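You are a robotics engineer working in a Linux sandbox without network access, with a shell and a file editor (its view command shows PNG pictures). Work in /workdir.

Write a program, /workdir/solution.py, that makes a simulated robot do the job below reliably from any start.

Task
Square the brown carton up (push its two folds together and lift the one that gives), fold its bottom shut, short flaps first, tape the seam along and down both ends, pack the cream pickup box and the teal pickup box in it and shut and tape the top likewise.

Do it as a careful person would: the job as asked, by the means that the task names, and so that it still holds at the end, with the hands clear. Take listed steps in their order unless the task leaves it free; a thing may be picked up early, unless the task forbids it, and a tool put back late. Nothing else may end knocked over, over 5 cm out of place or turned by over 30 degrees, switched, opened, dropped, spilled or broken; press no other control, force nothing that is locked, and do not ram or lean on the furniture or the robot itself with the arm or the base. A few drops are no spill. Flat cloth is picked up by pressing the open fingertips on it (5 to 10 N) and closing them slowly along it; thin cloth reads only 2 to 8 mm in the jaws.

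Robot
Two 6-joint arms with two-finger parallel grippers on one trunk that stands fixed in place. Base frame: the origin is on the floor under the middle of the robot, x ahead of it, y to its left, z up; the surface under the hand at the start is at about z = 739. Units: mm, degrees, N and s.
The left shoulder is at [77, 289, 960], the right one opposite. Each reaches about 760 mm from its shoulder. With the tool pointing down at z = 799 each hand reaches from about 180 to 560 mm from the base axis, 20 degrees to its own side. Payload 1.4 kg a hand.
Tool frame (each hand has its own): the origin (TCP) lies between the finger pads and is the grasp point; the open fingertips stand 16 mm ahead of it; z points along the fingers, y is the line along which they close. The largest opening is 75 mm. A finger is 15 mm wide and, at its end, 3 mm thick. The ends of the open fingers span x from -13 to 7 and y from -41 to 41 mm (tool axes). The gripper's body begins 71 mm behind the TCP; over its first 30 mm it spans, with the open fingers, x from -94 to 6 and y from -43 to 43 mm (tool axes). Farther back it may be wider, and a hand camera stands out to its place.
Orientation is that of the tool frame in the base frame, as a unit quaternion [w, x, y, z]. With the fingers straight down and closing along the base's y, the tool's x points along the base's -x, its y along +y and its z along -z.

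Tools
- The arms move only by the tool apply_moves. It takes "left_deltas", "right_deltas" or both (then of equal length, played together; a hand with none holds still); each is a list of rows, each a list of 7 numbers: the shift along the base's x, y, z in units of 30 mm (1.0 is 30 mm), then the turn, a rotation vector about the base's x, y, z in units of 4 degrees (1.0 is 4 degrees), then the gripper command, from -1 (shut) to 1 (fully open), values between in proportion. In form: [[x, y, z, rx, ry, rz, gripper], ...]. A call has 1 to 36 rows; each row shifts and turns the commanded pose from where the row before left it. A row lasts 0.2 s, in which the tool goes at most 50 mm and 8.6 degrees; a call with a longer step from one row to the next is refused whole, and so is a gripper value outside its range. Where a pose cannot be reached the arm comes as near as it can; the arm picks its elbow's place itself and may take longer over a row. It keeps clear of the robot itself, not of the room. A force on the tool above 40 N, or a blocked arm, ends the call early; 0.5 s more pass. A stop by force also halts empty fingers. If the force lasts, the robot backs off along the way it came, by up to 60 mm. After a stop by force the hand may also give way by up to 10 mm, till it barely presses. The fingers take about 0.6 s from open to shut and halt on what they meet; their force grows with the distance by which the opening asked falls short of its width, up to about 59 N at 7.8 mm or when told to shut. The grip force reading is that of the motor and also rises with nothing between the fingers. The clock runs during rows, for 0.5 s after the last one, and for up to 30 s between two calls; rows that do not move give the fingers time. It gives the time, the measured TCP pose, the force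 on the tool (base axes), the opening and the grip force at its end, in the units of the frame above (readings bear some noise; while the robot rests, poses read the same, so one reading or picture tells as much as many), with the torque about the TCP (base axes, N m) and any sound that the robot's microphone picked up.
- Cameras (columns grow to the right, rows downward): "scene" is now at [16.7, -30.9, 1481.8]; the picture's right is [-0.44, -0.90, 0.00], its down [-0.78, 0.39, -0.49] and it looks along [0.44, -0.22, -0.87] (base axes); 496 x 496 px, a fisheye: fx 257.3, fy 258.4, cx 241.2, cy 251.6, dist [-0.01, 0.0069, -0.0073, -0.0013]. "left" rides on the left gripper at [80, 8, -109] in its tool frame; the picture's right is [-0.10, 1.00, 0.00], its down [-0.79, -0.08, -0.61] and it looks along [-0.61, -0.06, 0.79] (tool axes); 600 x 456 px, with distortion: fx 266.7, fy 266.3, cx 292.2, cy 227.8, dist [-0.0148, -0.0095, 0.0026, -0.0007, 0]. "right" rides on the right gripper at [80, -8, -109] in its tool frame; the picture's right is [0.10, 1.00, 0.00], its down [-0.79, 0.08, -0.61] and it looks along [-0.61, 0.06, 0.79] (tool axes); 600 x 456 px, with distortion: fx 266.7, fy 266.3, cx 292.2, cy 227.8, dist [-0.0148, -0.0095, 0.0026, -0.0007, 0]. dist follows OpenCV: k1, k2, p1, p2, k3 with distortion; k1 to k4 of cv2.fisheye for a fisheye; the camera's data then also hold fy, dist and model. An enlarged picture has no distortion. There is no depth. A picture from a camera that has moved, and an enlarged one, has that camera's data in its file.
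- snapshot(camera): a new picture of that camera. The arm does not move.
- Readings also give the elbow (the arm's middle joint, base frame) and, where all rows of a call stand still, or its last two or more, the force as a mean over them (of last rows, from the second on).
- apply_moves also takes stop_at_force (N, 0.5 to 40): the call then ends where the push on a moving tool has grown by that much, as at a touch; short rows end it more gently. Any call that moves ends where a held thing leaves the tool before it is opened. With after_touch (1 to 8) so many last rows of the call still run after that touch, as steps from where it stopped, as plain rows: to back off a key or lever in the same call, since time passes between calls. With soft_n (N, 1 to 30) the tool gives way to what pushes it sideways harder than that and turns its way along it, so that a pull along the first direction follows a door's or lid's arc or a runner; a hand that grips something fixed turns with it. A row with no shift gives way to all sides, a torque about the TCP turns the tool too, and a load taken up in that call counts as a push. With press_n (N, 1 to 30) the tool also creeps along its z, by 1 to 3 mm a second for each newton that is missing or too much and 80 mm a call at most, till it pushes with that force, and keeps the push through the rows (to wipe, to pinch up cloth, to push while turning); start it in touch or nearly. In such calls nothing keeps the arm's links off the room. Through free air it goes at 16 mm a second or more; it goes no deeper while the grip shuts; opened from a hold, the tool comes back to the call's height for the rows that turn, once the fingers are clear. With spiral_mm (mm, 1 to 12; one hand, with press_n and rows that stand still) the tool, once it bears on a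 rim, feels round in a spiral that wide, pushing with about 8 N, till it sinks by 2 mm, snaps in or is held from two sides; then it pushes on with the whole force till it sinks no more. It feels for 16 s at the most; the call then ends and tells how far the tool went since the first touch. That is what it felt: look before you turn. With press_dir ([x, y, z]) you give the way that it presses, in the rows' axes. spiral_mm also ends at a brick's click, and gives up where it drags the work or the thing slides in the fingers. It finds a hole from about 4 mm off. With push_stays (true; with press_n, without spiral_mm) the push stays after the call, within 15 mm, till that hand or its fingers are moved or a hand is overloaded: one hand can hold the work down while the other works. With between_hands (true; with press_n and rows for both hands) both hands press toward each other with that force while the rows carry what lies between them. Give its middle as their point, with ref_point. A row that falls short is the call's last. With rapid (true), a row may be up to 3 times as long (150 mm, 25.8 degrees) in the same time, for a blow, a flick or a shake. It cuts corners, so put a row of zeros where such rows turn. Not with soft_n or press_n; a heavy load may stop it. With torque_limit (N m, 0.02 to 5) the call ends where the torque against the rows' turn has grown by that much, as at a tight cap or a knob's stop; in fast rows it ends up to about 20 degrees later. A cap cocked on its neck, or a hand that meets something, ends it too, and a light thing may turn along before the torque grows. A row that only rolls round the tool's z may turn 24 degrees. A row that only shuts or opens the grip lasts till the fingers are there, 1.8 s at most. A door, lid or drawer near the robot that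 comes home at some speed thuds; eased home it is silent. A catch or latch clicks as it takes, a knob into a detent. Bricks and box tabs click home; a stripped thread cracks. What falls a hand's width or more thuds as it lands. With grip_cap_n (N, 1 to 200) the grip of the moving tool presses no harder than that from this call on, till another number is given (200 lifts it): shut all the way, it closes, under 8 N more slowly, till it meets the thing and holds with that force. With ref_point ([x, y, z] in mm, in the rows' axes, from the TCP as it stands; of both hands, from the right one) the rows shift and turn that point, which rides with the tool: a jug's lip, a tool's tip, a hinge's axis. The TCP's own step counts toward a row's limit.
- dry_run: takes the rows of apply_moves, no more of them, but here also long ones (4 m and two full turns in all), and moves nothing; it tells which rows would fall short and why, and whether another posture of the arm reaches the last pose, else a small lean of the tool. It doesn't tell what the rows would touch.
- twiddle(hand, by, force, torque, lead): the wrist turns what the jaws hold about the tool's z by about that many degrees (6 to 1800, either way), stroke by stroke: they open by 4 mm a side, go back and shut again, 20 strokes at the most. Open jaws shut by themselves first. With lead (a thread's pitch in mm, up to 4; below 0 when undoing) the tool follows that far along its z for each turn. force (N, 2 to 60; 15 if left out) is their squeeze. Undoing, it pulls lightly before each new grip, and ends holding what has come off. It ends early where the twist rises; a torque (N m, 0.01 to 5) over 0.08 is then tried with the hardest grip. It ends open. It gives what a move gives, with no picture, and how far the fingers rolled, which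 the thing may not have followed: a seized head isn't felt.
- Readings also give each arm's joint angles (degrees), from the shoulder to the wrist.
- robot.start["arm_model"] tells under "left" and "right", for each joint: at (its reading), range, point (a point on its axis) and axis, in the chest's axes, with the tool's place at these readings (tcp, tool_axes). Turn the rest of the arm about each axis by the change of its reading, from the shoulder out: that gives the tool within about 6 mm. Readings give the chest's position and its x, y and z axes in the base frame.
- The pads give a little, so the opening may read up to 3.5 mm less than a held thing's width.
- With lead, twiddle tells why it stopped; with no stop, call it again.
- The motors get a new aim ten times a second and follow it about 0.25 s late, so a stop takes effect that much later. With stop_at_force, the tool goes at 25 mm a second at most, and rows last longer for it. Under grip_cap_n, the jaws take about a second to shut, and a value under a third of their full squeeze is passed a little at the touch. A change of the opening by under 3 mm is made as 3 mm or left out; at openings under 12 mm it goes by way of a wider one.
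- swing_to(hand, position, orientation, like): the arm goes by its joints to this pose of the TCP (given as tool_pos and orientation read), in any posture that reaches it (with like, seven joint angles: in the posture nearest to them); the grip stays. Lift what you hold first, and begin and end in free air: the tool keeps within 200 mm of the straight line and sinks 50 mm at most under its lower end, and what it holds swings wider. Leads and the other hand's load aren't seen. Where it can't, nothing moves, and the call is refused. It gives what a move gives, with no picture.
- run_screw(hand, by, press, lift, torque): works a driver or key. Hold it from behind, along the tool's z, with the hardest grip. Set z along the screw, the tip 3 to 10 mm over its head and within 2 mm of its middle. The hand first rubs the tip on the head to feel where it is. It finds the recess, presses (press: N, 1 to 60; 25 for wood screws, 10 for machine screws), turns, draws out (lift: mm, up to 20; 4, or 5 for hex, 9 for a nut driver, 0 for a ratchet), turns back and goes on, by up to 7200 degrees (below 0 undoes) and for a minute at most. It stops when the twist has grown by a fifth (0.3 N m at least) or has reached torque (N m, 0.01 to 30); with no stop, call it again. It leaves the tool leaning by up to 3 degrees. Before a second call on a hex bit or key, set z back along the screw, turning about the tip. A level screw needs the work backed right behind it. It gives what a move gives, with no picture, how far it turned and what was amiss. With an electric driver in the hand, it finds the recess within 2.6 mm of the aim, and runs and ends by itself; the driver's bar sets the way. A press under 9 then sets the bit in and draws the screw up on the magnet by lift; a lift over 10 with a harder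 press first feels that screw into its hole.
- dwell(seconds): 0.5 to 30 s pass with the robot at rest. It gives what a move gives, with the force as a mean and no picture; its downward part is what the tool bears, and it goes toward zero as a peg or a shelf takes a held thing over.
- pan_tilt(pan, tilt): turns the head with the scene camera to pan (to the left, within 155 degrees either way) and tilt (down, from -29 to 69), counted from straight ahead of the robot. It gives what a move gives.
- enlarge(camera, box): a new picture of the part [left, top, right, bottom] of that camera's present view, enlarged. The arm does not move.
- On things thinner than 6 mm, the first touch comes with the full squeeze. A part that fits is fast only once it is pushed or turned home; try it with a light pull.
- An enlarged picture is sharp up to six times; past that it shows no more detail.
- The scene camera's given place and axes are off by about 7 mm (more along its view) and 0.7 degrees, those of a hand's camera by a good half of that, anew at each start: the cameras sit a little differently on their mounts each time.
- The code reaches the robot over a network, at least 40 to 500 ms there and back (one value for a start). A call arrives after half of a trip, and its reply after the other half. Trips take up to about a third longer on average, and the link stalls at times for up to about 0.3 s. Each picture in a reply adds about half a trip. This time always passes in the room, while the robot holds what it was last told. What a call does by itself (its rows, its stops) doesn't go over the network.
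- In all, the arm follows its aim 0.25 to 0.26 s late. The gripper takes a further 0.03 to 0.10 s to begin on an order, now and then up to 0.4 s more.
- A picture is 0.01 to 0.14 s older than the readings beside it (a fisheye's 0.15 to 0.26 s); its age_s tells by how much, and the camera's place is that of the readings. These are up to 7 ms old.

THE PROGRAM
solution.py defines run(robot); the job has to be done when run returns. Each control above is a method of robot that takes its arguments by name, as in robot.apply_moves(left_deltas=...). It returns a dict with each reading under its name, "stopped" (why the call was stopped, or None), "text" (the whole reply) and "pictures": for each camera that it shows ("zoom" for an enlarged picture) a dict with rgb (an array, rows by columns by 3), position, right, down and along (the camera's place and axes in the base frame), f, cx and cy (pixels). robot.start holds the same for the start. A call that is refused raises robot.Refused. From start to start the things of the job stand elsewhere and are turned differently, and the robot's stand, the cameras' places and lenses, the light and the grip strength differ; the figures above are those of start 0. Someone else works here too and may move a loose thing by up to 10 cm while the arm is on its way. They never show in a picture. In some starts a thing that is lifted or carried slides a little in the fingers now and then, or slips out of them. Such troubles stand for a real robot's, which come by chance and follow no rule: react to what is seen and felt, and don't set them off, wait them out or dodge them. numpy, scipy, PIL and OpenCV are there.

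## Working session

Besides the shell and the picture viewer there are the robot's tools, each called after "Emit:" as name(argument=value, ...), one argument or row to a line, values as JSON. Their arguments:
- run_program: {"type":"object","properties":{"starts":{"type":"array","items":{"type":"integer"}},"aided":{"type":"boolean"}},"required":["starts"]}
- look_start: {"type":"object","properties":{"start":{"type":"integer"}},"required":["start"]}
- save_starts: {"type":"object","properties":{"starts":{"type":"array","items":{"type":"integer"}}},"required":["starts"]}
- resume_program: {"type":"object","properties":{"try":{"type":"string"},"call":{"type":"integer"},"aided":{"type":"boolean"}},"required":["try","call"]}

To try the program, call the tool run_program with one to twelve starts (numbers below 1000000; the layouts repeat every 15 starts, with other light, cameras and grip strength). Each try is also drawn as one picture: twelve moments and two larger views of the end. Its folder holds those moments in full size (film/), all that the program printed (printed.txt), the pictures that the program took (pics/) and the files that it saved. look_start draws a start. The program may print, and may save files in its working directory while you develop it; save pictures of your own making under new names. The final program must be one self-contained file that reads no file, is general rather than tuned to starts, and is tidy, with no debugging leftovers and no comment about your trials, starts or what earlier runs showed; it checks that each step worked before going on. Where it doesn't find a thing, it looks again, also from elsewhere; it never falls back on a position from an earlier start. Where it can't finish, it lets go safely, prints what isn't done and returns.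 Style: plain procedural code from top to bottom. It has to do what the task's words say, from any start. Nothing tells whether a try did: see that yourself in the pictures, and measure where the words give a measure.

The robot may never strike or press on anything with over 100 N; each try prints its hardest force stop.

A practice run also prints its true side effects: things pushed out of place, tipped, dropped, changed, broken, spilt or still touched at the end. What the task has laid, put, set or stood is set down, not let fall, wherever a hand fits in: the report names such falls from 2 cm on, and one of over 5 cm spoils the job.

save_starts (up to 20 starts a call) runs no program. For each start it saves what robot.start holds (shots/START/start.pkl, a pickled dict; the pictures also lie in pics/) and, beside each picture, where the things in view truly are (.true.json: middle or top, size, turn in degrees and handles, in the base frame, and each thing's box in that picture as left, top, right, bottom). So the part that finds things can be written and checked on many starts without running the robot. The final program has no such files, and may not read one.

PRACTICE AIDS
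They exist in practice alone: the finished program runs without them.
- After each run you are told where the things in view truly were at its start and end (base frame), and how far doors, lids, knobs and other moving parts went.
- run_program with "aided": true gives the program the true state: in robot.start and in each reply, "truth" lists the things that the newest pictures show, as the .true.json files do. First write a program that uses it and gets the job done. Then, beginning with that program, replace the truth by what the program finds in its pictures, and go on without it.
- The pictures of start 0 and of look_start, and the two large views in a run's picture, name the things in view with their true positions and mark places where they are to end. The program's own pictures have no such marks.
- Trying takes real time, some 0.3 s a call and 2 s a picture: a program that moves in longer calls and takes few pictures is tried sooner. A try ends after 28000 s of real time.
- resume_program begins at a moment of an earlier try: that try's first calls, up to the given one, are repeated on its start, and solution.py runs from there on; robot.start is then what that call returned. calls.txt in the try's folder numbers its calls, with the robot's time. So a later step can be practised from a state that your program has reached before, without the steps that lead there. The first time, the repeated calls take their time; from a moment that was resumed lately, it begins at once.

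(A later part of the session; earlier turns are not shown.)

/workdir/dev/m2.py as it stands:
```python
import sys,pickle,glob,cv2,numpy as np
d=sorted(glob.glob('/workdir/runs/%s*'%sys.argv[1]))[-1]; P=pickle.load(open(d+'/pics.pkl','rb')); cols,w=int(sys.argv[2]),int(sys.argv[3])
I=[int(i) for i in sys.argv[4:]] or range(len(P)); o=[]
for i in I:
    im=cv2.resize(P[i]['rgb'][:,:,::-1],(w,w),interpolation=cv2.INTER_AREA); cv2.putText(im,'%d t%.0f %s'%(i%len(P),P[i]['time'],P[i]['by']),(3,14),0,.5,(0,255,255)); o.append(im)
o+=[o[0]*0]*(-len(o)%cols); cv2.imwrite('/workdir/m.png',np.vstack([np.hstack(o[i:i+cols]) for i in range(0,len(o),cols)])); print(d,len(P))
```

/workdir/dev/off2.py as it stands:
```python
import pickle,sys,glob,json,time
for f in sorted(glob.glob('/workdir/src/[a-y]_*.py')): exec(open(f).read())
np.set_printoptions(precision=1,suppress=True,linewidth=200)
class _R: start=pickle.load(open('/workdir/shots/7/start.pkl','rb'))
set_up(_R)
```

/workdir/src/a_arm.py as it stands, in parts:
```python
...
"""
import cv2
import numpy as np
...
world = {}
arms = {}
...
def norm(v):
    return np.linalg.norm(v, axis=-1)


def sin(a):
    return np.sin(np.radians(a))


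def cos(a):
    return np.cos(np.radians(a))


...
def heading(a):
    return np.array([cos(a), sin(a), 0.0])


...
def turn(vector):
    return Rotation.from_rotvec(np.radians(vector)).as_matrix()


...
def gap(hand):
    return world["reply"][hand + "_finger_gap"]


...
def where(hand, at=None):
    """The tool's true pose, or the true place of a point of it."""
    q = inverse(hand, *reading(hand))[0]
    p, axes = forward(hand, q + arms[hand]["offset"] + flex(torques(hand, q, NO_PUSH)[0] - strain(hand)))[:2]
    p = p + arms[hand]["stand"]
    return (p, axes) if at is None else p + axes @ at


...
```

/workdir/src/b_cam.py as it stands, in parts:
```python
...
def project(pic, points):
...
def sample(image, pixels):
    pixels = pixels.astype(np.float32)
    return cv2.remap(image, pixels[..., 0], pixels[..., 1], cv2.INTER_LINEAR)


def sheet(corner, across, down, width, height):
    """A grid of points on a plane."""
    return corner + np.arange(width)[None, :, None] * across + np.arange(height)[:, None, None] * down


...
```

Emit:
resume_program(
  try="050_start7",
  call=46,
  aided=true,
)

```text
start 7: the program ran to its end; ended at 92 s after 41 calls; force stops 1, the hardest at 40 N; side effects: carton left bottom is still touched; picture: runs/051_start7/film.png
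truly, at the start (base frame, mm): cream pickup box middle [253.0, -195.0, 755.0], turned -36.0 degrees; brown carton inside top [299.0, 141.0, 811.0], turned -77.0 degrees; teal pickup box middle [374.0, -220.0, 755.0], turned -57.0 degrees; brown carton left wall middle [331.0, 179.0, 746.0], turned to 2.0 degrees (shut 90.0, open 0.0); brown carton left bottom flap middle [255.0, 162.0, 746.0], turned to 0.0 degrees (shut 90.0, open 0.0); brown carton front bottom flap middle [258.0, 132.0, 740.0], turned to 0.0 degrees (shut 90.0, open 0.0); brown carton left top flap middle [406.0, 197.0, 746.0], turned to 0.0 degrees (shut 90.0, open 0.0); brown carton front top flap middle [417.0, 168.0, 740.0], turned to 0.0 degrees (shut 90.0, open 0.0); brown carton back wall middle [369.0, 14.0, 748.0], turned to 178.0 degrees (shut 90.0, open 0.0); brown carton back bottom flap middle [290.0, -5.0, 748.0], turned to 0.0 degrees (shut 90.0, open 0.0); brown carton back top flap middle [449.0, 32.0, 748.0], turned to 0.0 degrees (shut 90.0, open 0.0); carton leaflet middle [648.0, -24.0, 871.0], turned -101.0 degrees; red tape gun middle [413.0, 458.0, 767.0], turned -29.0 degrees; green jack plug middle [481.0, -459.0, 780.0], turned -93.0 degrees
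truly, at the end (base frame, mm): brown carton middle [394.0, 156.0, 740.0], turned -80.0 degrees; cream pickup box middle [253.0, -195.0, 755.0], turned -36.0 degrees; brown carton inside top [355.0, 149.0, 811.0], turned -80.0 degrees; teal pickup box middle [376.0, -218.0, 755.0], turned -57.0 degrees; brown carton left bottom flap middle [313.0, 172.0, 746.0], turned to 0.4 degrees (shut 90.0, open 0.0); brown carton back wall middle [419.0, 18.0, 748.0], turned to 178.0 degrees (shut 90.0, open 0.0); brown carton left wall middle [389.0, 185.0, 746.0], turned to 2.0 degrees (shut 90.0, open 0.0); brown carton front bottom flap middle [314.0, 142.0, 740.0], turned to -0.0 degrees (shut 90.0, open 0.0); brown carton back top flap middle [499.0, 32.0, 749.0], turned to -1.4 degrees (shut 90.0, open 0.0); brown carton back bottom flap middle [338.0, 4.0, 748.0], turned to 0.0 degrees (shut 90.0, open 0.0); brown carton left top flap middle [465.0, 199.0, 746.0], turned to 0.0 degrees (shut 90.0, open 0.0); brown carton front top flap middle [474.0, 170.0, 740.0], turned to 0.0 degrees (shut 90.0, open 0.0); carton leaflet middle [651.0, -25.0, 871.0], turned -100.0 degrees; red tape gun middle [413.0, 458.0, 767.0], turned -29.0 degrees
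truly, parts that move: brown carton left wall turns from 90 (shut) to 0 (open) degrees: 2 at the start, 2 to 2 on the way, 2 at the end; brown carton left bottom flap turns from 90 (shut) to 0 (open) degrees: 0 at the start, 0 to 0.4 on the way, 0.4 at the end; brown carton front bottom flap turns from 90 (shut) to 0 (open) degrees: 0 at the start, 0 to 0 on the way, -0 at the end; brown carton left top flap turns from 90 (shut) to 0 (open) degrees: 0 at the start, 0 to 0 on the way, 0 at the end; brown carton front top flap turns from 90 (shut) to 0 (open) degrees: 0 at the start, 0 to 0 on the way, 0 at the end; brown carton back wall turns from 90 (shut) to 0 (open) degrees: 178 at the start, 178 to 178 on the way, 178 at the end; brown carton back bottom flap turns from 90 (shut) to 0 (open) degrees: 0 at the start, 0 to 0 on the way, 0 at the end; brown carton back top flap turns from 90 (shut) to 0 (open) degrees: 0 at the start, -2.1 to 0 on the way, -1.4 at the end
insid', [299.0, 141.0, 812.0], -77.0) ('teal ', [374.0, -220.0, 755.0], -57.0)
t50 r [357.  73. 745.] [ 2.  0. -3.]   0.4 ('cream', [253.0, -195.0, 755.0], -36.0) ('insid', [300.0, 140.0, 812.0], -77.0) ('teal ', [374.0, -220.0, 755.0], -57.0)
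t52 r [374.  75. 746.] [ 2.  1. -5.]   0.8 ('cream', [253.0, -195.0, 755.0], -36.0) ('insid', [306.0, 142.0, 811.0], -77.0) ('teal ', [374.0, -220.0, 755.0], -57.0)
t53 r [388.  77. 747.] [ 2.  1. -6.]   1.2 ('cream', [253.0, -195.0, 755.0], -36.0) ('insid', [310.0, 143.0, 811.0], -77.0) ('teal ', [374.0, -220.0, 755.0], -57.0)
!!! reach (-7, 'right', 0, array([48., 82., 21., 77.,  0.,  8.])) [('run', 500), ('main', 513)]
t57 r [354.  74. 745.] [ 0. -0. -7.]   7 ('cream', [253.0, -195.0, 755.0], -36.0) ('insid', [310.0, 143.0, 811.0], -77.0) ('teal ', [374.0, -220.0, 755.0], -57.0)
t58 r [359.  74. 746.] [ 4.  1. -9.]   0.4 ('cream', [253.0, -195.0, 755.0], -36.0) ('insid', [312.0, 143.0, 811.0], -77.0) ('teal ', [374.0, -220.0, 755.0], -57.0)
t60 r [380.  71. 745.] [ 4.  0. -6.]   0.8 ('cream', [253.0, -195.0, 755.0], -36.0) ('insid', [333.0, 142.0, 811.0], -77.0) ('teal ', [374.0, -220.0, 755.0], -57.0)
t61 r [407.  76. 747.] [ 5.  1. -7.]   1.2 ('cream', [253.0, -195.0, 755.0], -36.0) ('insid', [354.0, 149.0, 811.0], -79.0) ('teal ', [374.0, -220.0, 755.0], -57.0)
!!! reach (-19, 'right', 0, array([47., 82., 21., 77.,  0.,  7.])) [('run', 500), ('main', 513)]
!!! reach (-2, 'right', 0, array([49., 81., 21., 79.,  0.,  9.])) [('run', 500), ('main', 513)]
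  !! stopped in row 17 (right hand): the force on the tool passed its limit at 40 N (the readings are from after the stop); the commanded pose is now the measured one
48.5 0.7
[-0.1, -1.0, -0.4]
   put ('cream', [253.0, -195.0, 755.0], -36.0) ('insid', [355.0, 149.0, 811.0], -80.0) ('teal ', [376.0, -218.0, 755.0], -57.0)
t87 r [367.  17. 764.] [-0. -0.  1.]   5 ('cream', [253.0, -195.0, 755.0], -36.0) ('insid', [355.0, 149.0, 811.0], -80.0) ('teal ', [376.0, -218.0, 755.0], -57.0)
t89 r [386.  16. 765.] [ 0.  1. -1.]   0.4 ('cream', [253.0, -195.0, 755.0], -36.0) ('insid', [355.0, 149.0, 811.0], -80.0) ('teal ', [376.0, -218.0, 755.0], -57.0)
t90 r [403.  19. 767.] [ 0.  0. -0.]   0.8 ('cream', [253.0, -195.0, 755.0], -36.0) ('insid', [355.0, 149.0, 811.0], -80.0) ('teal ', [376.0, -218.0, 755.0], -57.0)
t92 r [422.  19. 768.] [0. 0. 0.]   1.2 ('cream', [253.0, -195.0, 755.0], -36.0) ('insid', [355.0, 149.0, 811.0], -80.0) ('teal ', [376.0, -218.0, 755.0], -57.0)
```

```bash
cd /workdir/dev; cat lg2.py; head -c 700 ../runs/051_start7/printed.txt; python3 - <<'E'
exec(open('off2.py').read())
L=pickle.load(open('/workdir/runs/051_start7/log2.pkl','rb'))
for t,A,W,r in L[12:22]:
    arms.update(A); world['reply']=r; print(t,where('right')[0],A['right']['goal'][0],r['right_joint angles'],gap('right'),r['right_gripper_force'],r['right_force'])
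print(L[14][3]['text'][:600])
E
python3 m2.py 051 3 400 0 8 9
```

```text
exec(open('/workdir/dev/off2.py').read())
d=sorted(glob.glob('/workdir/runs/%s*'%sys.argv[1]))[-1]; t0,t1=map(float,sys.argv[2:4])
for t,a,w,r in pickle.load(open(d+'/log2.pkl','rb')):
    if t0<=t<=t1:
        arms.update(a); world['reply']=r
        print(t,*[x for h in (sys.argv[4:] or HANDS) for x in (h[0],where(h,TIP).round(),'err',(where(h)[0]-a[h]['goal'][0]).round(),'F',pushing(h).round(),gap(h))])
   s ('cream', [253.0, -195.0, 755.0], -36.0) ('insid', [299.0, 141.0, 811.0], -77.0) ('teal ', [374.0, -220.0, 755.0], -57.0)
t49 r [351.  75. 744.] [ 1. -0. -3.]   3 ('cream', [253.0, -195.0, 755.0], -36.0) ('insid', [299.0, 141.0, 812.0], -77.0) ('teal ', [374.0, -220.0, 755.0], -57.0)
t50 r [357.  73. 745.] [ 2.  0. -3.]   0.4 ('cream', [253.0, -195.0, 755.0], -36.0) ('insid', [300.0, 140.0, 812.0], -77.0) ('teal ', [374.0, -220.0, 755.0], -57.0)
t52 r [374.  75. 746.] [ 2.  1. -5.]   0.8 ('cream', [253.0, -195.0, 755.0], -36.0) ('insid', [306.0, 142.0, 811.0], -77.0) ('teal ', [374.0, -220.0, 755.0], -57.0)
t53 r [388.  77. 747.] [ 2.  1. -6.]   1.2 ('cream', [253.0, -195.0, 755.0], -3664.4 [353.8  74.1 779.7] [354.   70.3 784. ] [50.5, 72.7, 0.0, 33.0, 72.2, 89.2, 7.4] 59.6 0.1 [2.8, 3.8, 0.8]
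65.6 [352.1  70.4 844. ] [354.   70.3 844. ] [50.4, 74.3, 0.0, 15.2, 88.2, 89.1, 7.3] 59.6 0.1 [-0.2, 0.0, 0.8]
69.7 [ 373.2 -218.   784.6] [ 373.2 -218.   784.6] [8.2, 29.8, 0.0, 113.5, 34.9, 89.2, 62.3] 74.7 0.1 [0.7, 0.2, -0.2]
72.4 [ 366.7 -222.3  782.4] [ 374. -220.  767.] [7.9, 30.7, 0.0, 113.1, 36.3, 89.3, 61.2] 48.5 0.7 [-2.2, -1.5, 13.6]
75.2 [367.7  24.4 812. ] [367.5  23.5 815. ] [42.8, 55.8, 0.0, 58.9, 63.8, 89.9, 39.3] 9.6 0.0 [-0.7, -1.0, -0.5]
78.5 [366.1  24.2 774.9] [367.5  23.5 775. ] [42.8, 58.2, 0.0, 63.1, 57.0, 90.0, 39.3] 0.0 41.4 [-0.4, -0.3, 1.2]
80.7 [367.   21.5 816.9] [367.5  23.5 825. ] [42.7, 55.9, 0.0, 57.7, 65.7, 90.0, 39.0] 69.9 0.0 [-0.7, -0.9, -0.7]
84.7 [364.3  20.7 812.9] [364.5  23.5 818. ] [42.9, 54.9, 0.0, 60.5, 63.5, 90.1, 39.6] 25.9 0.0 [0.1, -0.8, -0.5]
85.7 [364.3  20.7 812.9] [364.5  23.5 818. ] [42.9, 54.9, 0.0, 60.5, 63.5, 90.1, 39.6] 25.9 0.0 [-1.2, -1.5, 0.1]
87.1 [363.7  17.1 779.6] [364.5  23.5 798. ] [42.8, 57.4, 0.0, 63.5, 58.8, 90.6, 39.6] 25.9 0.0 [-0.7, -0.3, 1.0]
time: 69.7
left_tool_pos: [361.9, 472.6, 1043.8]
left_orientation: [0.174, -0.252, 0.951, 0.043]
left_force: [-0.2, -0.8, 0.2]
left_moment: [0.01, 0.05, 0.0]
left_finger_gap: 0.0
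left_gripper_force: 41.4
left_joint angles: [-29.9, 8.8, 0.0, 80.5, 70.1, 89.6, -0.2]
left_elbow: [112.0, 329.9, 1221.1]
right_tool_pos: [383.4, -211.5, 788.6]
right_orientation: [0.009, 0.454, 0.891, 0.015]
right_force: [0.7, 0.2, -0.2]
right_moment: [0.02, 0.03, 0.01]
right_finger_gap: 74.7
right_gripper_force: 0.1
right_joint angles: [8.2, 29.8, 0.0, 113.5, 34.9, 89.2, 62.3]
right_elbow: [210.1, -277.9, 1189.1]
rig
/workdir/runs/051_start7 14
```

View /workdir/m.png

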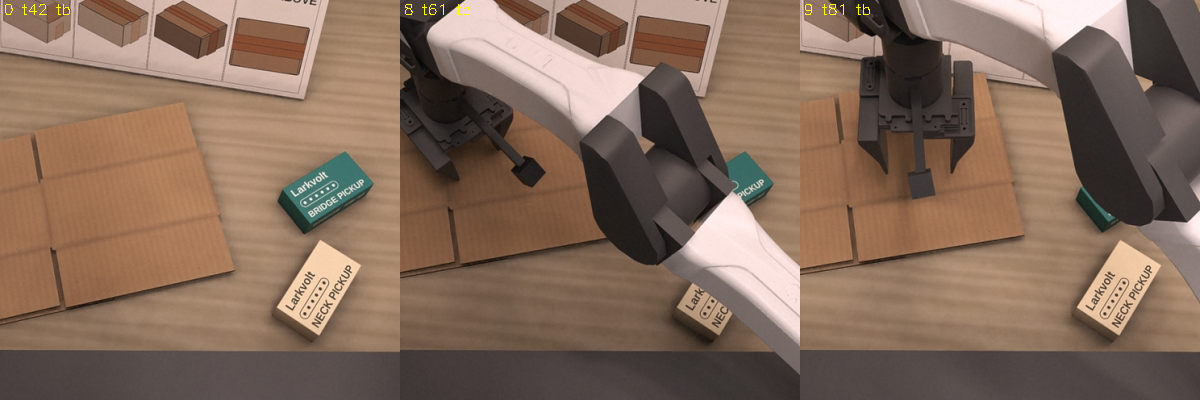

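```bash
cd /workdir/dev
python3 - <<'E'
exec(open('off2.py').read())
P=pickle.load(open(glob.glob('/workdir/runs/037*')[0]+'/pics.pkl','rb'))
print([(i,p['time']) for i,p in enumerate(P)])
for k,v in P[5]['truth'].items(): print(k,{a:b for a,b in v.items() if a in('centre','pivot','now','yaw','handles')})
cv2.imwrite('/workdir/m.png',np.hstack([cv2.resize(P[i]['rgb'][60:440,60:440],None,fx=1.7,fy=1.7) for i in (0,5)])[:,:,::-1])
E
ls ../runs; ls ../runs/025*/pics | head
```

```text
[(0, 142.8), (1, 145.3), (2, 147.8), (3, 150.2), (4, 152.6), (5, 171.4), (6, 182.7), (7, 183.7), (8, 184.8), (9, 185.9), (10, 186.7)]
brown carton {'centre': [384.0, 82.0, 854.0], 'yaw': -156.0}
cream pickup box {'centre': [253.0, -195.0, 755.0], 'yaw': -36.0}
inside {'yaw': -156.0}
teal pickup box {'centre': [336.0, -289.0, 755.0], 'yaw': -56.0}
back bottom flap {'centre': [426.0, -29.0, 925.0], 'handles': [[389.0, -24.0, 944.0]], 'pivot': [437.0, -52.0, 900.0], 'now': 45.6}
front bottom flap {'centre': [394.0, 60.0, 926.0], 'handles': [[431.0, 56.0, 947.0]], 'pivot': [384.0, 82.0, 900.0], 'now': 42.3}
back wall {'centre': [437.0, -52.0, 854.0], 'pivot': [345.0, -91.0, 854.0], 'now': 92.7}
right bottom flap {'centre': [351.0, -14.0, 895.0], 'handles': [[368.0, 17.0, 894.0]], 'pivot': [317.0, -27.0, 896.0], 'now': 92.1}
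left bottom flap {'centre': [470.0, 44.0, 894.0], 'handles': [[453.0, 13.0, 893.0]], 'pivot': [503.0, 57.0, 896.0], 'now': 93.0}
right wall {'centre': [317.0, -27.0, 854.0], 'pivot': [293.0, 39.0, 854.0], 'now': 87.3}
left wall {'centre': [503.0, 57.0, 854.0], 'pivot': [527.0, -9.0, 854.0], 'now': 87.3}
back top flap {'centre': [436.0, -51.0, 773.0], 'handles': [[436.0, -50.0, 746.0]], 'pivot': [437.0, -52.0, 809.0], 'now': 1.8}
front top flap {'centre': [383.0, 82.0, 773.0], 'handles': [[383.0, 82.0, 746.0]], 'pivot': [384.0, 82.0, 809.0], 'now': -0.6}
carton leaflet {'centre': [648.0, -24.0, 871.0], 'yaw': -101.0}
right top flap {'centre': [317.0, -27.0, 777.0], 'handles': [[317.0, -27.0, 750.0]], 'pivot': [317.0, -27.0, 813.0], 'now': -0.0}
left top flap {'centre': [503.0, 57.0, 777.0], 'handles': [[502.0, 56.0, 750.0]], 'pivot': [503.0, 57.0, 813.0], 'now': 0.8}
002_start2
003_start2
004_start13
005_start7
006_start7
007_start5
008_start7
009_start7
010_start7
011_start7
012_start13
013_start7
014_start7
015_start7
016_start7
017_start7
018_start7
019_start7
020_start7
021_start7
022_start7
023_start7
024_start7
025_start7
026_start7
027_start7
028_start7
029_start7
030_start7
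031_start7
032_start7
033_start7
034_start7
035_start7
036_start13
036_start2
036_start7
037_start7
038_start7
039_start7
040_start7
041_start7
042_start7
043_start7
044_start7
045_start7
046_start7
047_start7
048_start7
049_start7
050_start0
050_start1
050_start2
050_start7
051_start7
066_zoom.json
066_zoom.png
069_scene.json
069_scene.png
070_zoom.json
070_zoom.png
072_zoom.json
072_zoom.png
075_zoom.json
075_zoom.png
```

View /workdir/m.png

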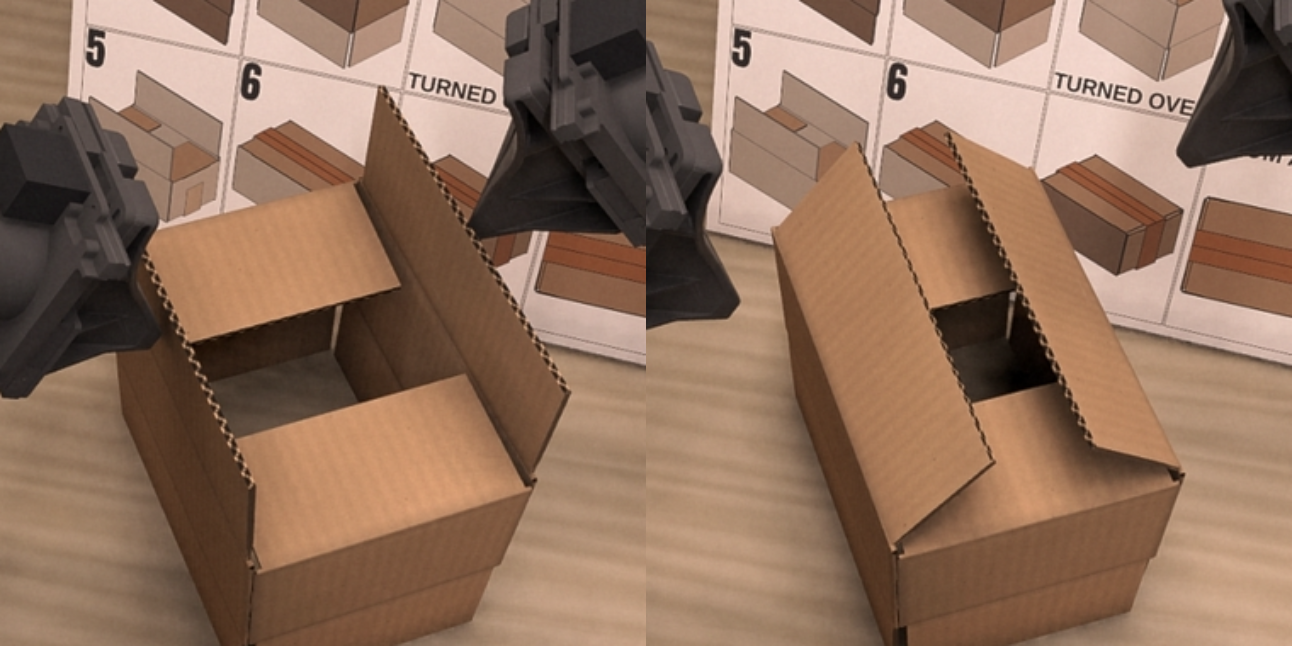

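```bash
cd /workdir; cat > src/c_fit.py <<'E'
# ---------------------------------------------------------------- fitting models to the edges in pictures
# A model maps a vector of values to blocks. A block is its middle and its three half sides.

def block(middle, axes, size):
    return np.vstack([middle, axes.T * np.array(size)[:, None] / 2])


def edge_pieces(blocks):
    """Cuts the blocks' edges into pieces. Returns the block of each, and its middle and direction in that block's terms."""
    owners, terms = [], []
    for i, sides in enumerate(norm(blocks[:, 1:])):
        for k in np.nonzero(sides > 5)[0]:
            count = 1 + int(sides[k] / 12)
            for along, u, v in itertools.product((np.arange(count) * 2 + 1) / count - 1, (-1, 1), (-1, 1)):
                owners.append(i)
                terms.append([[1, *np.roll([along, u, v], k)], [0, *np.eye(3)[k] / sides[k]]])
    return np.array(owners), np.array(terms)


def hidden(points, eye, blocks):
    scaled = blocks[:, 1:] / (norm(blocks[:, 1:]) * (norm(blocks[:, 1:]) - 0.15))[..., None]
    start = np.einsum("pbi,bki->pbk", points[:, None] - blocks[:, 0], scaled)
    way = np.einsum("pi,bki->pbk", eye - points, scaled) + 1e-9
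    enter, leave = ((-np.sign(way) - start) / way).max(2), ((np.sign(way) - start) / way).min(2)
    return ((leave > enter) & (leave > 0)).any(1)


def edge_maps(pic, slack):
    """For 16 directions, how surely a straight edge passes within `slack` pixels of each pixel."""
    maps = pic.setdefault("edges", {})
    if 0 not in maps:
        mix = np.array([[0.33, 0.33, 0.33], [1.5, -1.5, 0], [0, 1.2, -1.2]], np.float32)
        colour = cv2.GaussianBlur(np.log(pic["rgb"].astype(np.float32) + 15) @ mix.T, (0, 0), 0.8)
        dx, dy = (cv2.Sobel(colour, -1, i, 1 - i, scale=1 / 8) for i in (1, 0))
        y, x = np.mgrid[-8:9, -8:9]
        maps[0] = np.zeros((16, *colour.shape[:2]), np.uint8)
        for k, a in enumerate(np.arange(16) * 11.25):
            c, s = float(cos(a)), float(sin(a))
            line = np.maximum(0, 1 - abs(y * c - x * s)) * (np.hypot(x, y) < 8.5)
            strength = norm(cv2.filter2D(dy * c - dx * s, -1, line / line.sum()))
            clutter = cv2.blur(norm(dx * c + dy * s), (5, 5))
            maps[0][k, 2:-2, 2:-2] = 255 * (strength / (cv2.dilate(strength, np.ones((3, 3))) + 0.004 + 0.5 * clutter))[2:-2, 2:-2] ** 3
    if slack not in maps:
        maps[slack] = np.array([cv2.blur(cv2.dilate(m, np.ones((slack | 1,) * 2)), (slack | 1,) * 2) for m in maps[0]])
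    return maps[slack]


def ratings(model, values, changes, pics, slack, others=()):
    """The evidence for the model after each of many small changes of its values; edges may lie `slack` mm off."""
    blocks, free = model(values), np.nonzero(changes.any(0))[0]
    owners, terms = edge_pieces(blocks)
    points, ways = (terms @ blocks[owners]).transpose(1, 0, 2)
    nudged = np.array([points + ways] + [(terms[:, :1] @ model(values + np.eye(len(values))[k])[owners])[:, 0] for k in free])
    total, count = np.zeros(len(changes)), 0
    for pic in pics:
        at, size = project(pic, points), np.array(pic["rgb"].shape[1::-1])
        shown = ~hidden(points, pic["place"], np.array([*blocks, *others])) & ((at > 0) & (at < size)).all(1)
        if not shown.any():
            continue
        shifts = project(pic, nudged[:, shown]) - at[shown]
        direction = np.round(np.arctan2(shifts[0, :, 1], shifts[0, :, 0]) * 16 / np.pi).astype(int) % 16
        pixels = np.clip(at[shown] + 0.5 + np.tensordot(changes[:, free], shifts[1:], 1), 0, size - 1).astype(int)
        maps = edge_maps(pic, int(slack * pic["focal"][0] / norm(blocks[0, 0] - pic["place"])) // 2 * 2)
        total += maps[direction, pixels[..., 1], pixels[..., 0]].sum(1) / 255
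        count += shown.sum()
    return total, max(count, 1)


def refine(model, values, spread, pics, slacks=(10, 5, 2, 0), others=()):
    """The values near the given ones that fit best, and the share of the model's edges that the pictures bear out."""
    values, spread, dice = np.array(values, float), np.array(spread, float), np.random.default_rng(0)
    drift, width = np.zeros(len(values)), np.eye(len(values))
    for slack in np.repeat(slacks, 4):
        trials = dice.multivariate_normal(np.zeros(len(values)), width, 1000)
        evidence, count = ratings(model, values + drift * spread, trials * spread, pics, slack, others)
        best = trials[np.argsort(0.15 * norm(drift + trials) ** 2 - evidence)[:40]]
        drift, width = drift + best.mean(0), 0.2 * width + 0.8 * best.T @ best / len(best)
    return values + drift * spread, evidence.max() / count


def search(model, values, reach, yaws, pics, step=6, others=()):
    """The best place within reach and the best of the yaws, for a model whose values begin with x, y, z and yaw."""
    changes = np.zeros((len(np.arange(-reach, reach, step)) ** 2, len(values)))
    changes[:, :2] = list(itertools.product(np.arange(-reach, reach, step), repeat=2))
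    found = []
    for yaw in yaws:
        turned = np.r_[values[:3], yaw, values[4:]]
        evidence, count = ratings(model, turned, changes, pics, 1.6 * step, others)
        found.append((evidence.max() / count, turned + changes[evidence.argmax()]))
    return max(found, key=lambda pair: pair[0])


E
sed -i 's/^import cv2$/import itertools\n\nimport cv2/' src/a_arm.py
cat > src/d_see.py <<'E'
# ---------------------------------------------------------------- the things

LENGTH, WIDTH, BOARD, FLAP = 200, 140, 3.5, 71     # the carton, measured inside
LONG_HINGE, SHORT_HINGE = 45.5, 41.5               # from the middle of the walls


def carton_blocks(middle, axes, corner, flaps):
    """The carton's walls and flaps. The flaps' angles run short, short, long, long, first at the upper end."""
    blocks, sides = [], (heading(corner), X)
    for i, (kind, sign) in enumerate(itertools.product((0, 1), (1, -1))):
        along, hinge, span = sides[kind], (SHORT_HINGE, LONG_HINGE)[kind], (WIDTH, LENGTH)[kind]
        out = np.cross(along, Z) * sign * (1, -1)[kind]
        wall = sides[1 - kind] * sign * (LENGTH, WIDTH)[kind] / 2 + out * BOARD / 2
        blocks.append([wall, along * span / 2, Z * hinge, out * BOARD / 2])
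        for up, angle in ((Z, flaps[i]), (-Z, flaps[4 + i])):
            way, face = up * cos(angle) - out * sin(angle), out * cos(angle) + up * sin(angle)
            blocks.append([wall + up * hinge + way * FLAP / 2, along * (span / 2 - 3), way * FLAP / 2, face * BOARD / 2])
    blocks = np.array(blocks) @ axes.T
    blocks[:, 0] += middle
    return blocks


def lying_carton(values):
    """x, y, z: the table under the middle of the lower wall; yaw; the walls' angle; the table's slope about x and y."""
    axes = turn([values[5], values[6], 0]) @ turn(values[3] * Z) @ turn(90 * X)
    middle = values[:3] + axes @ (Y * BOARD + heading(values[4]) * WIDTH / 2)
    return carton_blocks(middle, axes, values[4], np.zeros(8))


def standing_carton(values):
    """x, y, z: the middle of the walls; yaw; the walls' angle; the eight flaps' angles."""
    return carton_blocks(values[:3], turn(values[3] * Z), values[4], values[5:])


def pickup_box(values):
    """x, y, z: under its middle; yaw; length, width, height."""
    return block(values[:3] + Z * values[6] / 2, turn(values[3] * Z), values[4:])[None]


E
cat > dev/vz.py <<'E'
def draw(pic,blocks,im=None,k=1,col=(0,255,255)):
    if im is None: im=cv2.resize(pic['rgb'],None,fx=k,fy=k,interpolation=cv2.INTER_CUBIC)
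    o,t=edge_pieces(blocks); p,w=(t@blocks[o]).transpose(1,0,2); s=~hidden(p,pic['place'],blocks)
    for a,b in zip(project(pic,(p-w*4)[s]),project(pic,(p+w*4)[s])):
        if abs(np.r_[a,b]).max()<3000: cv2.line(im,tuple((((a+.5)*k-.5)*16).astype(int).tolist()),tuple((((b+.5)*k-.5)*16).astype(int).tolist()),col,1,cv2.LINE_AA,4)
    return im
def tile(o,cols,w=None):
    if w: o=[cv2.resize(i,(w,w),interpolation=cv2.INTER_AREA) for i in o]
    o=o+[o[0]*0]*(-len(o)%cols); cv2.imwrite('/workdir/m.png',np.vstack([np.hstack(o[i:i+cols]) for i in range(0,len(o),cols)])[:,:,::-1])
def pics_of(r): return pickle.load(open(sorted(glob.glob('/workdir/runs/%s*'%r))[-1]+'/pics.pkl','rb'))
E
echo "exec(open('/workdir/dev/vz.py').read())" >> dev/off2.py
cd dev; python3 - <<'E'
exec(open('off2.py').read())
P=pics_of('037'); o=[]
for i,f in ((0,[90,90,0,0]),(5,[90,90,40,40])):
    t=time.time(); v,sh=refine(standing_carton,[400,30,854,28,90]+f+[0]*4,[10,10,0,4,3,6,6,8,8,2,2,2,2],[P[i]]); print(v,round(sh,2),time.time()-t,[P[i]['truth'].get(k+' bottom flap',{}).get('now') for k in('left','right','front','back')])
    o.append(draw(P[i],standing_carton(v),k=1.7)[100:748,100:748])
tile(o,2)
E
```

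```text
[385.   31.9 854.   29.1  85.8  91.   89.9   6.7  -6.7   3.   -0.8  -2.1   2.4] 0.34 0.8529481887817383 [93.0, 92.1, -0.6, -1.0]
[395.4  23.5 854.   25.6  87.7  93.7  91.   42.2  46.    1.9  -1.   -0.6   1.2] 0.42 0.847015380859375 [93.0, 92.1, 42.3, 45.6]
```

View /workdir/m.png

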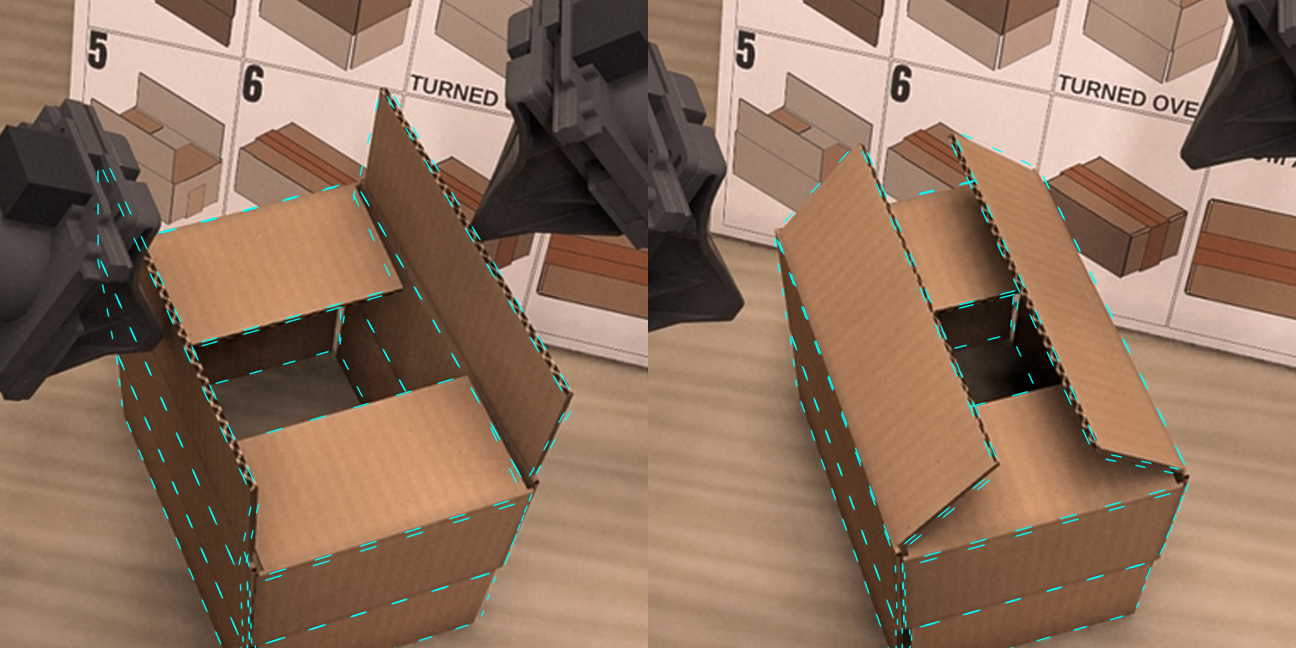

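```bash
cd /workdir/dev
python3 - <<'E'
exec(open('off2.py').read())
for s in range(15):
    T={t['name']:t for f in glob.glob('/workdir/shots/%d/pics/*.true.json'%s) for t in json.load(open(f))['things']}; l=T.get('carton leaflet'); 
    if l: print(s,l['centre'],l['size'],l['yaw'],end='; ')
print()
o=[]
for s in (7,0,1,2):
    V,A,W,TR,t0=pickle.load(open('/workdir/runs/050_start%d/cal.pkl'%s,'rb')); zt=TR['cream pickup box']['foot_top_z'][0]; t=time.time()
    y=TR['inside']['yaw']; c=np.array(TR['inside']['top'])+heading(y+90)*40
    sh,v=search(lying_carton,np.array([400,130,740,0,2,0,0.]),240,np.arange(0,360,4),V[:1],step=8); print(s,'true',c[:2],zt,y,'search',round(sh,2),v,round(time.time()-t,1))
    for k in (0,1):
        u=v.copy(); u[:3]+=k*140*heading(v[3]); u[3]+=180*k
        u,sh=refine(lying_carton,u,[6,6,0,3,0,0,0],V[:1]); print('   ',u,round(sh,3))
    u,sh=refine(lying_carton,v,[6,6,10,3,0,.7,.7],V); print('   ',u,round(sh,2),round(time.time()-t,1))
    o+=[draw(V[i],lying_carton(u)) for i in (0,4,13)]
tile(o[:3]+o[6:9],3,440)
E
```

```text
0 [603.0, 64.0, 871.0] [420.0, 193.0, 265.0] -92.0; 7 [648.0, -24.0, 871.0] [420.0, 193.0, 265.0] -101.0; 
7 true [338. 150.] 738.0 -77.0 search 0.63 [320. 146. 740. 284.   2.   0.   0.] 2.3
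    [319.2 146.8 740.  282.7   2.    0.    0. ] 0.393
    [351.5   9.4 740.  463.6   2.    0.    0. ] 0.305
    [324.7 147.9 730.1 282.9   2.   -0.1   0.5] 0.25 15.2
0 true [300.5 132. ] 739.0 -74.0 search 0.61 [592.  18. 740. 268.   2.   0.   0.] 2.3
    [612.6  11.2 740.  267.4   2.    0.    0. ] 0.271
    [ 599.6 -128.1  740.   444.5    2.     0.     0. ] 0.204
    [615.5  10.8 734.9 267.6   2.   -1.6  -4.7] 0.15 15.5
1 true [452.6  -4. ] 744.0 178.0 search 0.52 [456.   2. 740. 176.   2.   0.   0.] 2.2
    [454.4  -0.9 740.  177.6   2.    0.    0. ] 0.288
    [316.3   4.  740.  358.    2.    0.    0. ] 0.294
    [454.3  -1.1 740.2 177.6   2.    0.2   0.3] 0.24 15.2
2 true [443.8 167.8] 742.0 -96.0 search 0.66 [432. 170. 740. 264.   2.   0.   0.] 2.3
    [433.4 169.6 740.  264.9   2.    0.    0. ] 0.346
    [419.4  30.4 740.  444.1   2.    0.    0. ] 0.286
    [433.9 170.5 743.5 264.1   2.    0.1   0.7] 0.24 15.3
```

View /workdir/m.png

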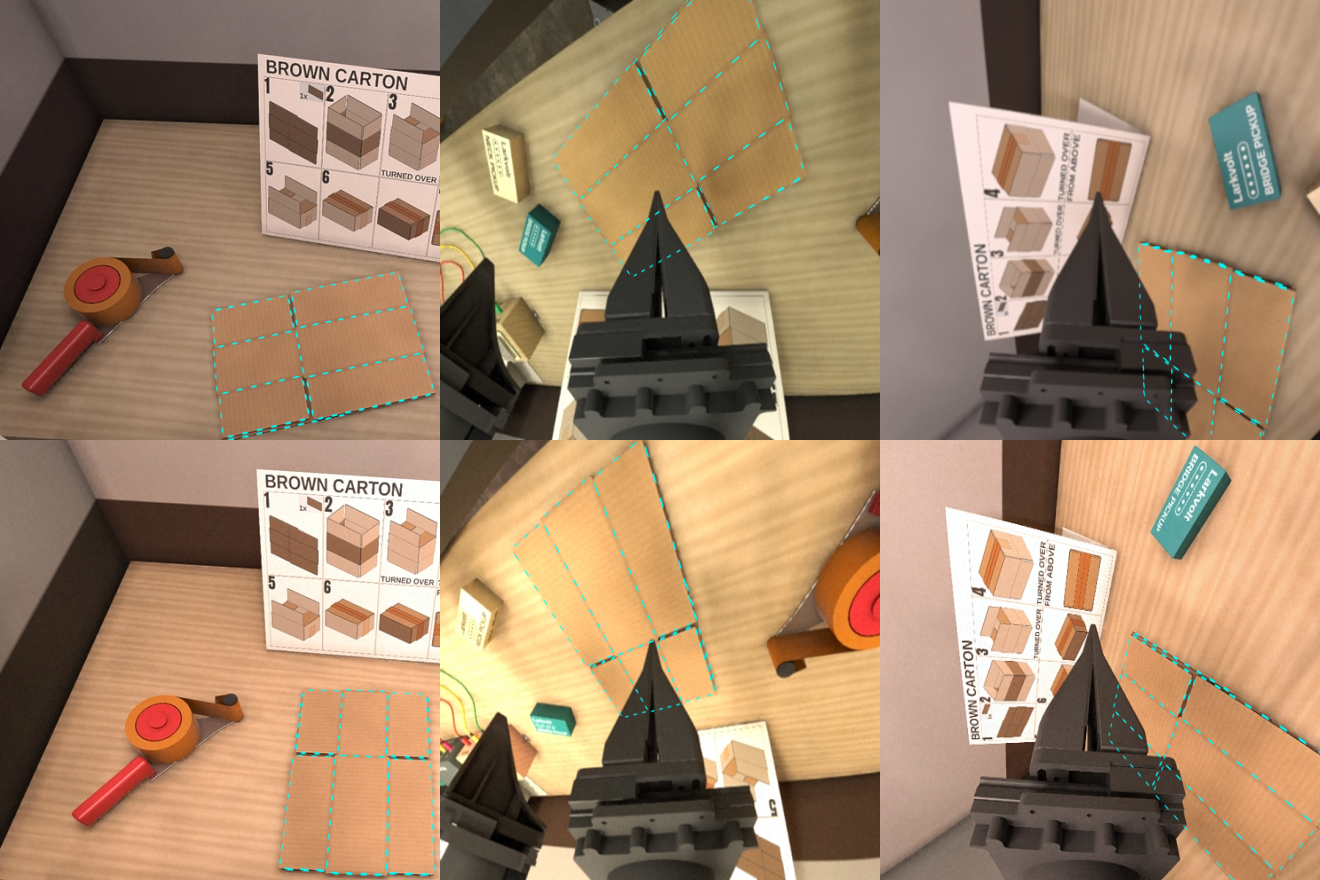

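```bash
cd /workdir/dev; python3 - <<'E'
exec(open('off2.py').read())
for r in ('040','041','047','048'):
    P=pics_of(r); print(r,[(i,p['by']) for i,p in enumerate(P) if p['by']!='truth'],len(P))
P=pics_of('040'); H=[p for p in P if p['by']=='left']
V,A,W,TR,t0=pickle.load(open('/workdir/runs/050_start1/cal.pkl','rb'))
tile([V[0]['rgb'][240:480,50:290],H[0]['rgb'][:,72:528],P[1]['rgb']],3,440)
E
```

```text
040 [] 9
041 [] 5
047 [] 27
048 [(0, 'd'), (1, 'd'), (2, 'd'), (3, 'd'), (4, 'd'), (5, 'd'), (6, 'd'), (7, 'd'), (8, 'd'), (9, 'd'), (10, 'd'), (11, 'd'), (12, 'd'), (13, 'd')] 14Traceback (most recent call last):
  File "<stdin>", line 6, in <module>
IndexError: list index out of range
```

View /workdir/m.png

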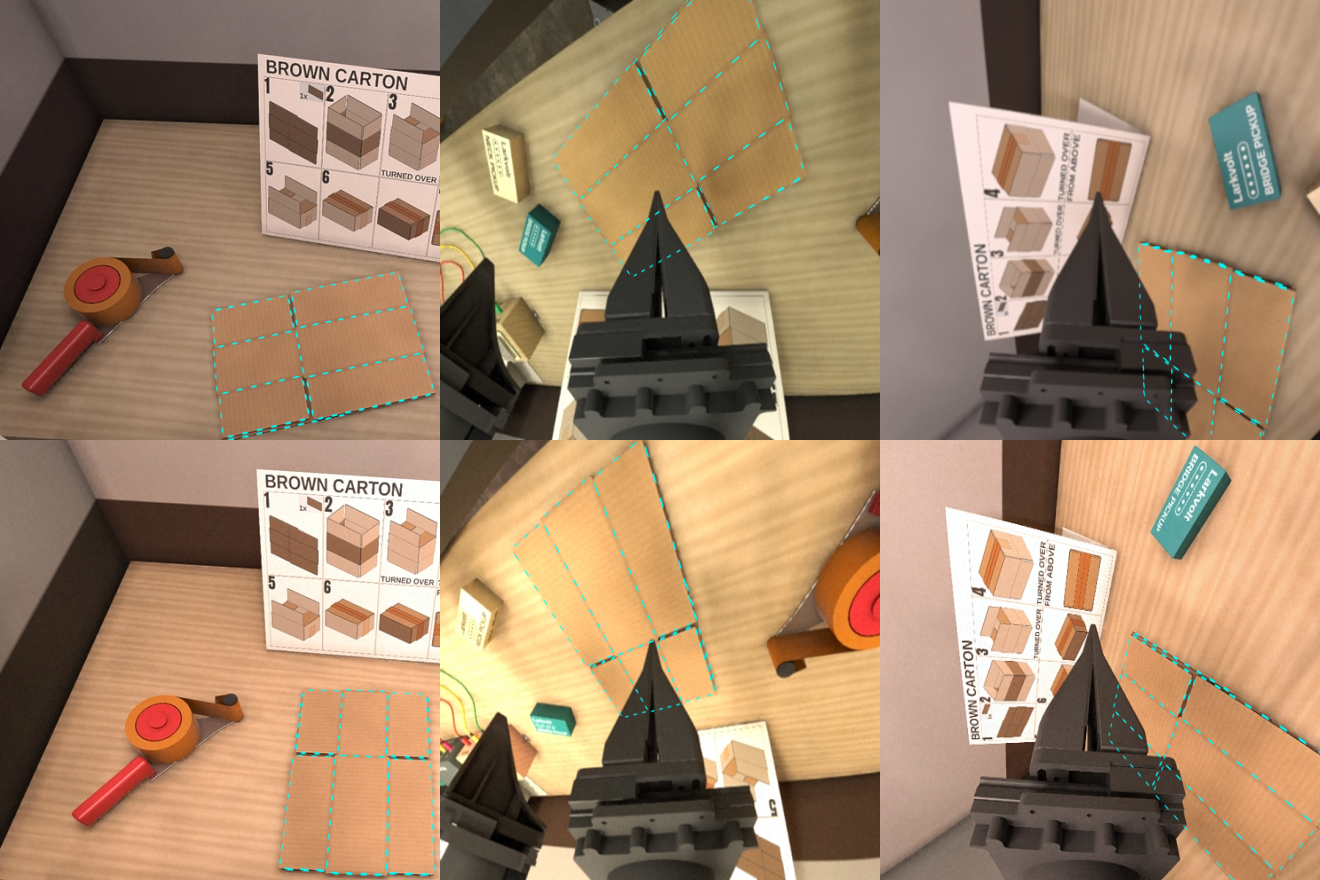

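```bash
cd /workdir/dev; python3 - <<'E'
exec(open('off2.py').read())
H=[p for r in ('038','039','042','043','044','045','046') for p in pics_of(r) if p['by']=='left']; print(len(H))
P=pics_of('040')
V,A,W,TR,t0=pickle.load(open('/workdir/runs/050_start1/cal.pkl','rb')); g=np.array(TR['red tape gun']['centre'])
d=[norm(project(p,g)-[300,150]) for p in V[2:]]; i=np.argsort(d)
tile([V[0]['rgb'][240:480,50:290],V[2+i[0]]['rgb'],(H[-1] if H else V[2+i[1]])['rgb'],P[1]['rgb']],4,340)
E
```

```text
0
```

View /workdir/m.png

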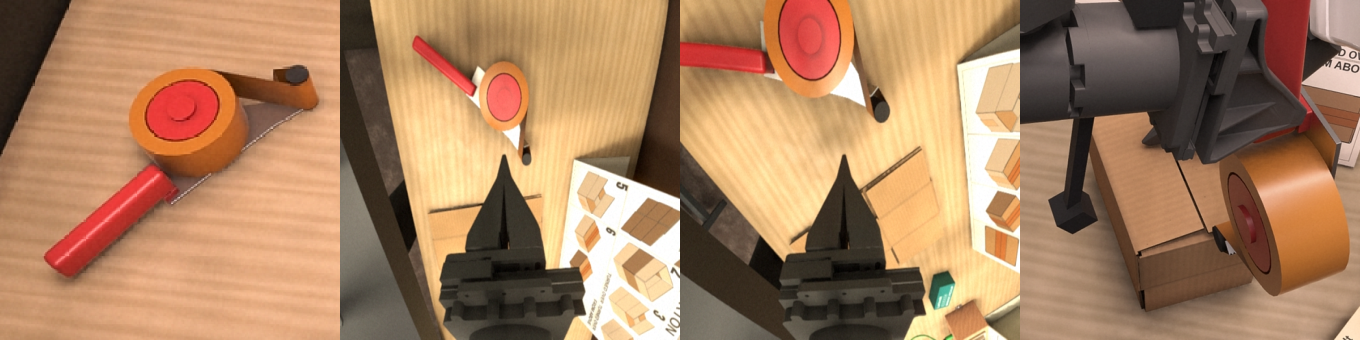

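```bash
cd /workdir; sed -i 's/np.nonzero(sides > 5)/np.nonzero(sides > 4)/' src/c_fit.py
cat >> src/c_fit.py <<'E'
def without(pic, blocks):
    """The picture with a known thing painted over."""
    corners = np.array([(1, *signs) for signs in itertools.product((-1, 1), repeat=3)]) @ blocks
    mask = cv2.fillConvexPoly(np.zeros(pic["rgb"].shape[:2]), cv2.convexHull(project(pic, np.vstack(corners)).astype(np.int32)), 1)
    keep = cv2.dilate(mask, np.ones((5, 5))) == 0
    return {**pic, "rgb": pic["rgb"] * keep[..., None], "edges": {0: edge_maps(pic, 0) * keep}}


def from_above(pics):
    """Joins pictures of the head into one that looks straight down, with ahead at its top."""
    eye = pics[0]["place"]
    rays = sheet(eye + [430, 530, -500], -Y, -X, 900, 380)
    rgb = np.zeros(rays.shape, np.uint8)
    for pic in pics:
        pixels = project(pic, rays)
        inside = ((pixels > 1) & (pixels < len(pic["rgb"]) - 2)).all(2)
        rgb[inside] = sample(pic["rgb"], pixels)[inside]
    return {"rgb": rgb, "place": eye, "axes": np.column_stack([-Y, -X, -Z]), "focal": np.array([500, 500]),
            "middle": np.array([530, 430]), "model": None}


E
cat >> src/d_see.py <<'E'
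def leaflet(values):
    """x, y, z: the middle of its front's lower edge; yaw."""
    axes = turn(values[3] * Z) @ turn(values[6] * Y)
    return block(values[:3] + axes[:, 2] * values[5]/2, axes, (1, values[4], values[5]))[None]


def ring(middle, radius, count):
    return [block(middle + radius * heading(a), turn(a * Z), (0.4, 6.3 * radius / count, 0.4)) for a in np.arange(count) * 360 / count]


E
cd dev; python3 - <<'E'
exec(open('off2.py').read())
def gunm(v):
    B=np.array([block([v[14],0,0],np.eye(3),(v[13],22,v[15]))]+ring([127,27,v[4]],v[5],12)+ring([127,27,v[6]],v[7],16)+ring([v[8],v[9],v[10]],v[11],8))@turn(v[3]*Z).T
    B[:,0]+=v[:3]+Z*29; return B
o=[]
for s,zt in ((7,730),(0,740),(1,740),(2,743.5)):
    V,A,W,TR,t0=pickle.load(open('/workdir/runs/050_start%d/cal.pkl'%s,'rb')); t=time.time()
    sh,v=search(leaflet,np.array([640,60,zt,0,420,273,14.]),200,np.arange(-24,25,3),[W['wide']],step=8); print(s,'leaf',round(sh,2),v)
    v,sh=refine(leaflet,v,[15,15,0,3,5,8,4],V[:2]+V[12:],slacks=(20,10,5,2,0)); print('   ',round(sh,2),v)
    top=without(from_above([W['wide'],V[1],V[0]]),leaflet(v))
    g0=np.array([350,430,zt,0,25,37,24,53,233,-33,25,12,0,130,0,32.])
    sh,g=search(gunm,g0,240,np.arange(0,360,4),[top],step=8); print('   gun',round(sh,2),g[:4],TR['red tape gun']['handles'],TR['red tape gun']['yaw'])
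    g,sh=refine(gunm,g,[6,6,0,2]+[0]*12,V[:1]); g,sh=refine(gunm,g,[2,2,0,1,2,2,2,2,2,2,2,1,0,3,2,3],V[:1]+V[2::2],slacks=(5,2,2,0,0)); print('   ',round(sh,2),g,round(time.time()-t))
    o.append(draw(V[0],gunm(g),draw(V[0],leaflet(v))))
tile(o[1:],3,440)
E
```

```text
7 leaf 0.58 [624. -28. 730.  -9. 420. 273.  14.]
    0.47 [544.8  -9.1 730.  -10.4 424.6 304.   30.6]
   gun 0.7 [310. 486. 730. 332.] [[323.0, 488.0, 767.0]] -29.0
    0.53 [315.3 487.5 730.  331.1  22.9  37.2  23.   53.4 232.2 -33.5  23.3  11.1   0.  129.8   1.   27.8] 13
0 leaf 0.63 [608.  60. 740.   0. 420. 273.  14.]
    0.34 [617.7  76.1 740.   -1.7 426.5 262.1   8.4]
   gun 0.71 [318. 390. 740. 356.] [[326.0, 382.0, 768.0]] -5.0
    0.47 [319.6 388.9 740.  355.9  21.   36.4  21.9  53.8 232.5 -32.2  20.   11.1   0.  127.    1.5  27.2] 14
1 leaf 0.55 [712. -28. 740.  -6. 420. 273.  14.]
    0.41 [637.8 -22.8 740.   -5.9 422.7 295.1  29.5]
   gun 0.74 [342. 398. 740. 320.] [[336.0, 395.0, 773.0]] -39.0
    0.54 [340.2 396.  740.  321.   26.   36.1  26.1  53.7 232.6 -32.5  26.5  11.2   0.  129.3   3.4  30. ] 14
2 leaf 0.59 [712.  132.  743.5   6.  420.  273.   14. ]
    0.6 [638.9 127.6 743.5   6.  422.6 302.   30.2]
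   gun 0.65 [358.  486.  743.5  12. ] [[359.0, 493.0, 771.0]] 9.0
    0.54 [352.9 494.  743.5   8.5  27.2  37.1  27.4  53.2 234.3 -31.2  24.   10.9   0.  127.7   2.9  35.9] 13
```

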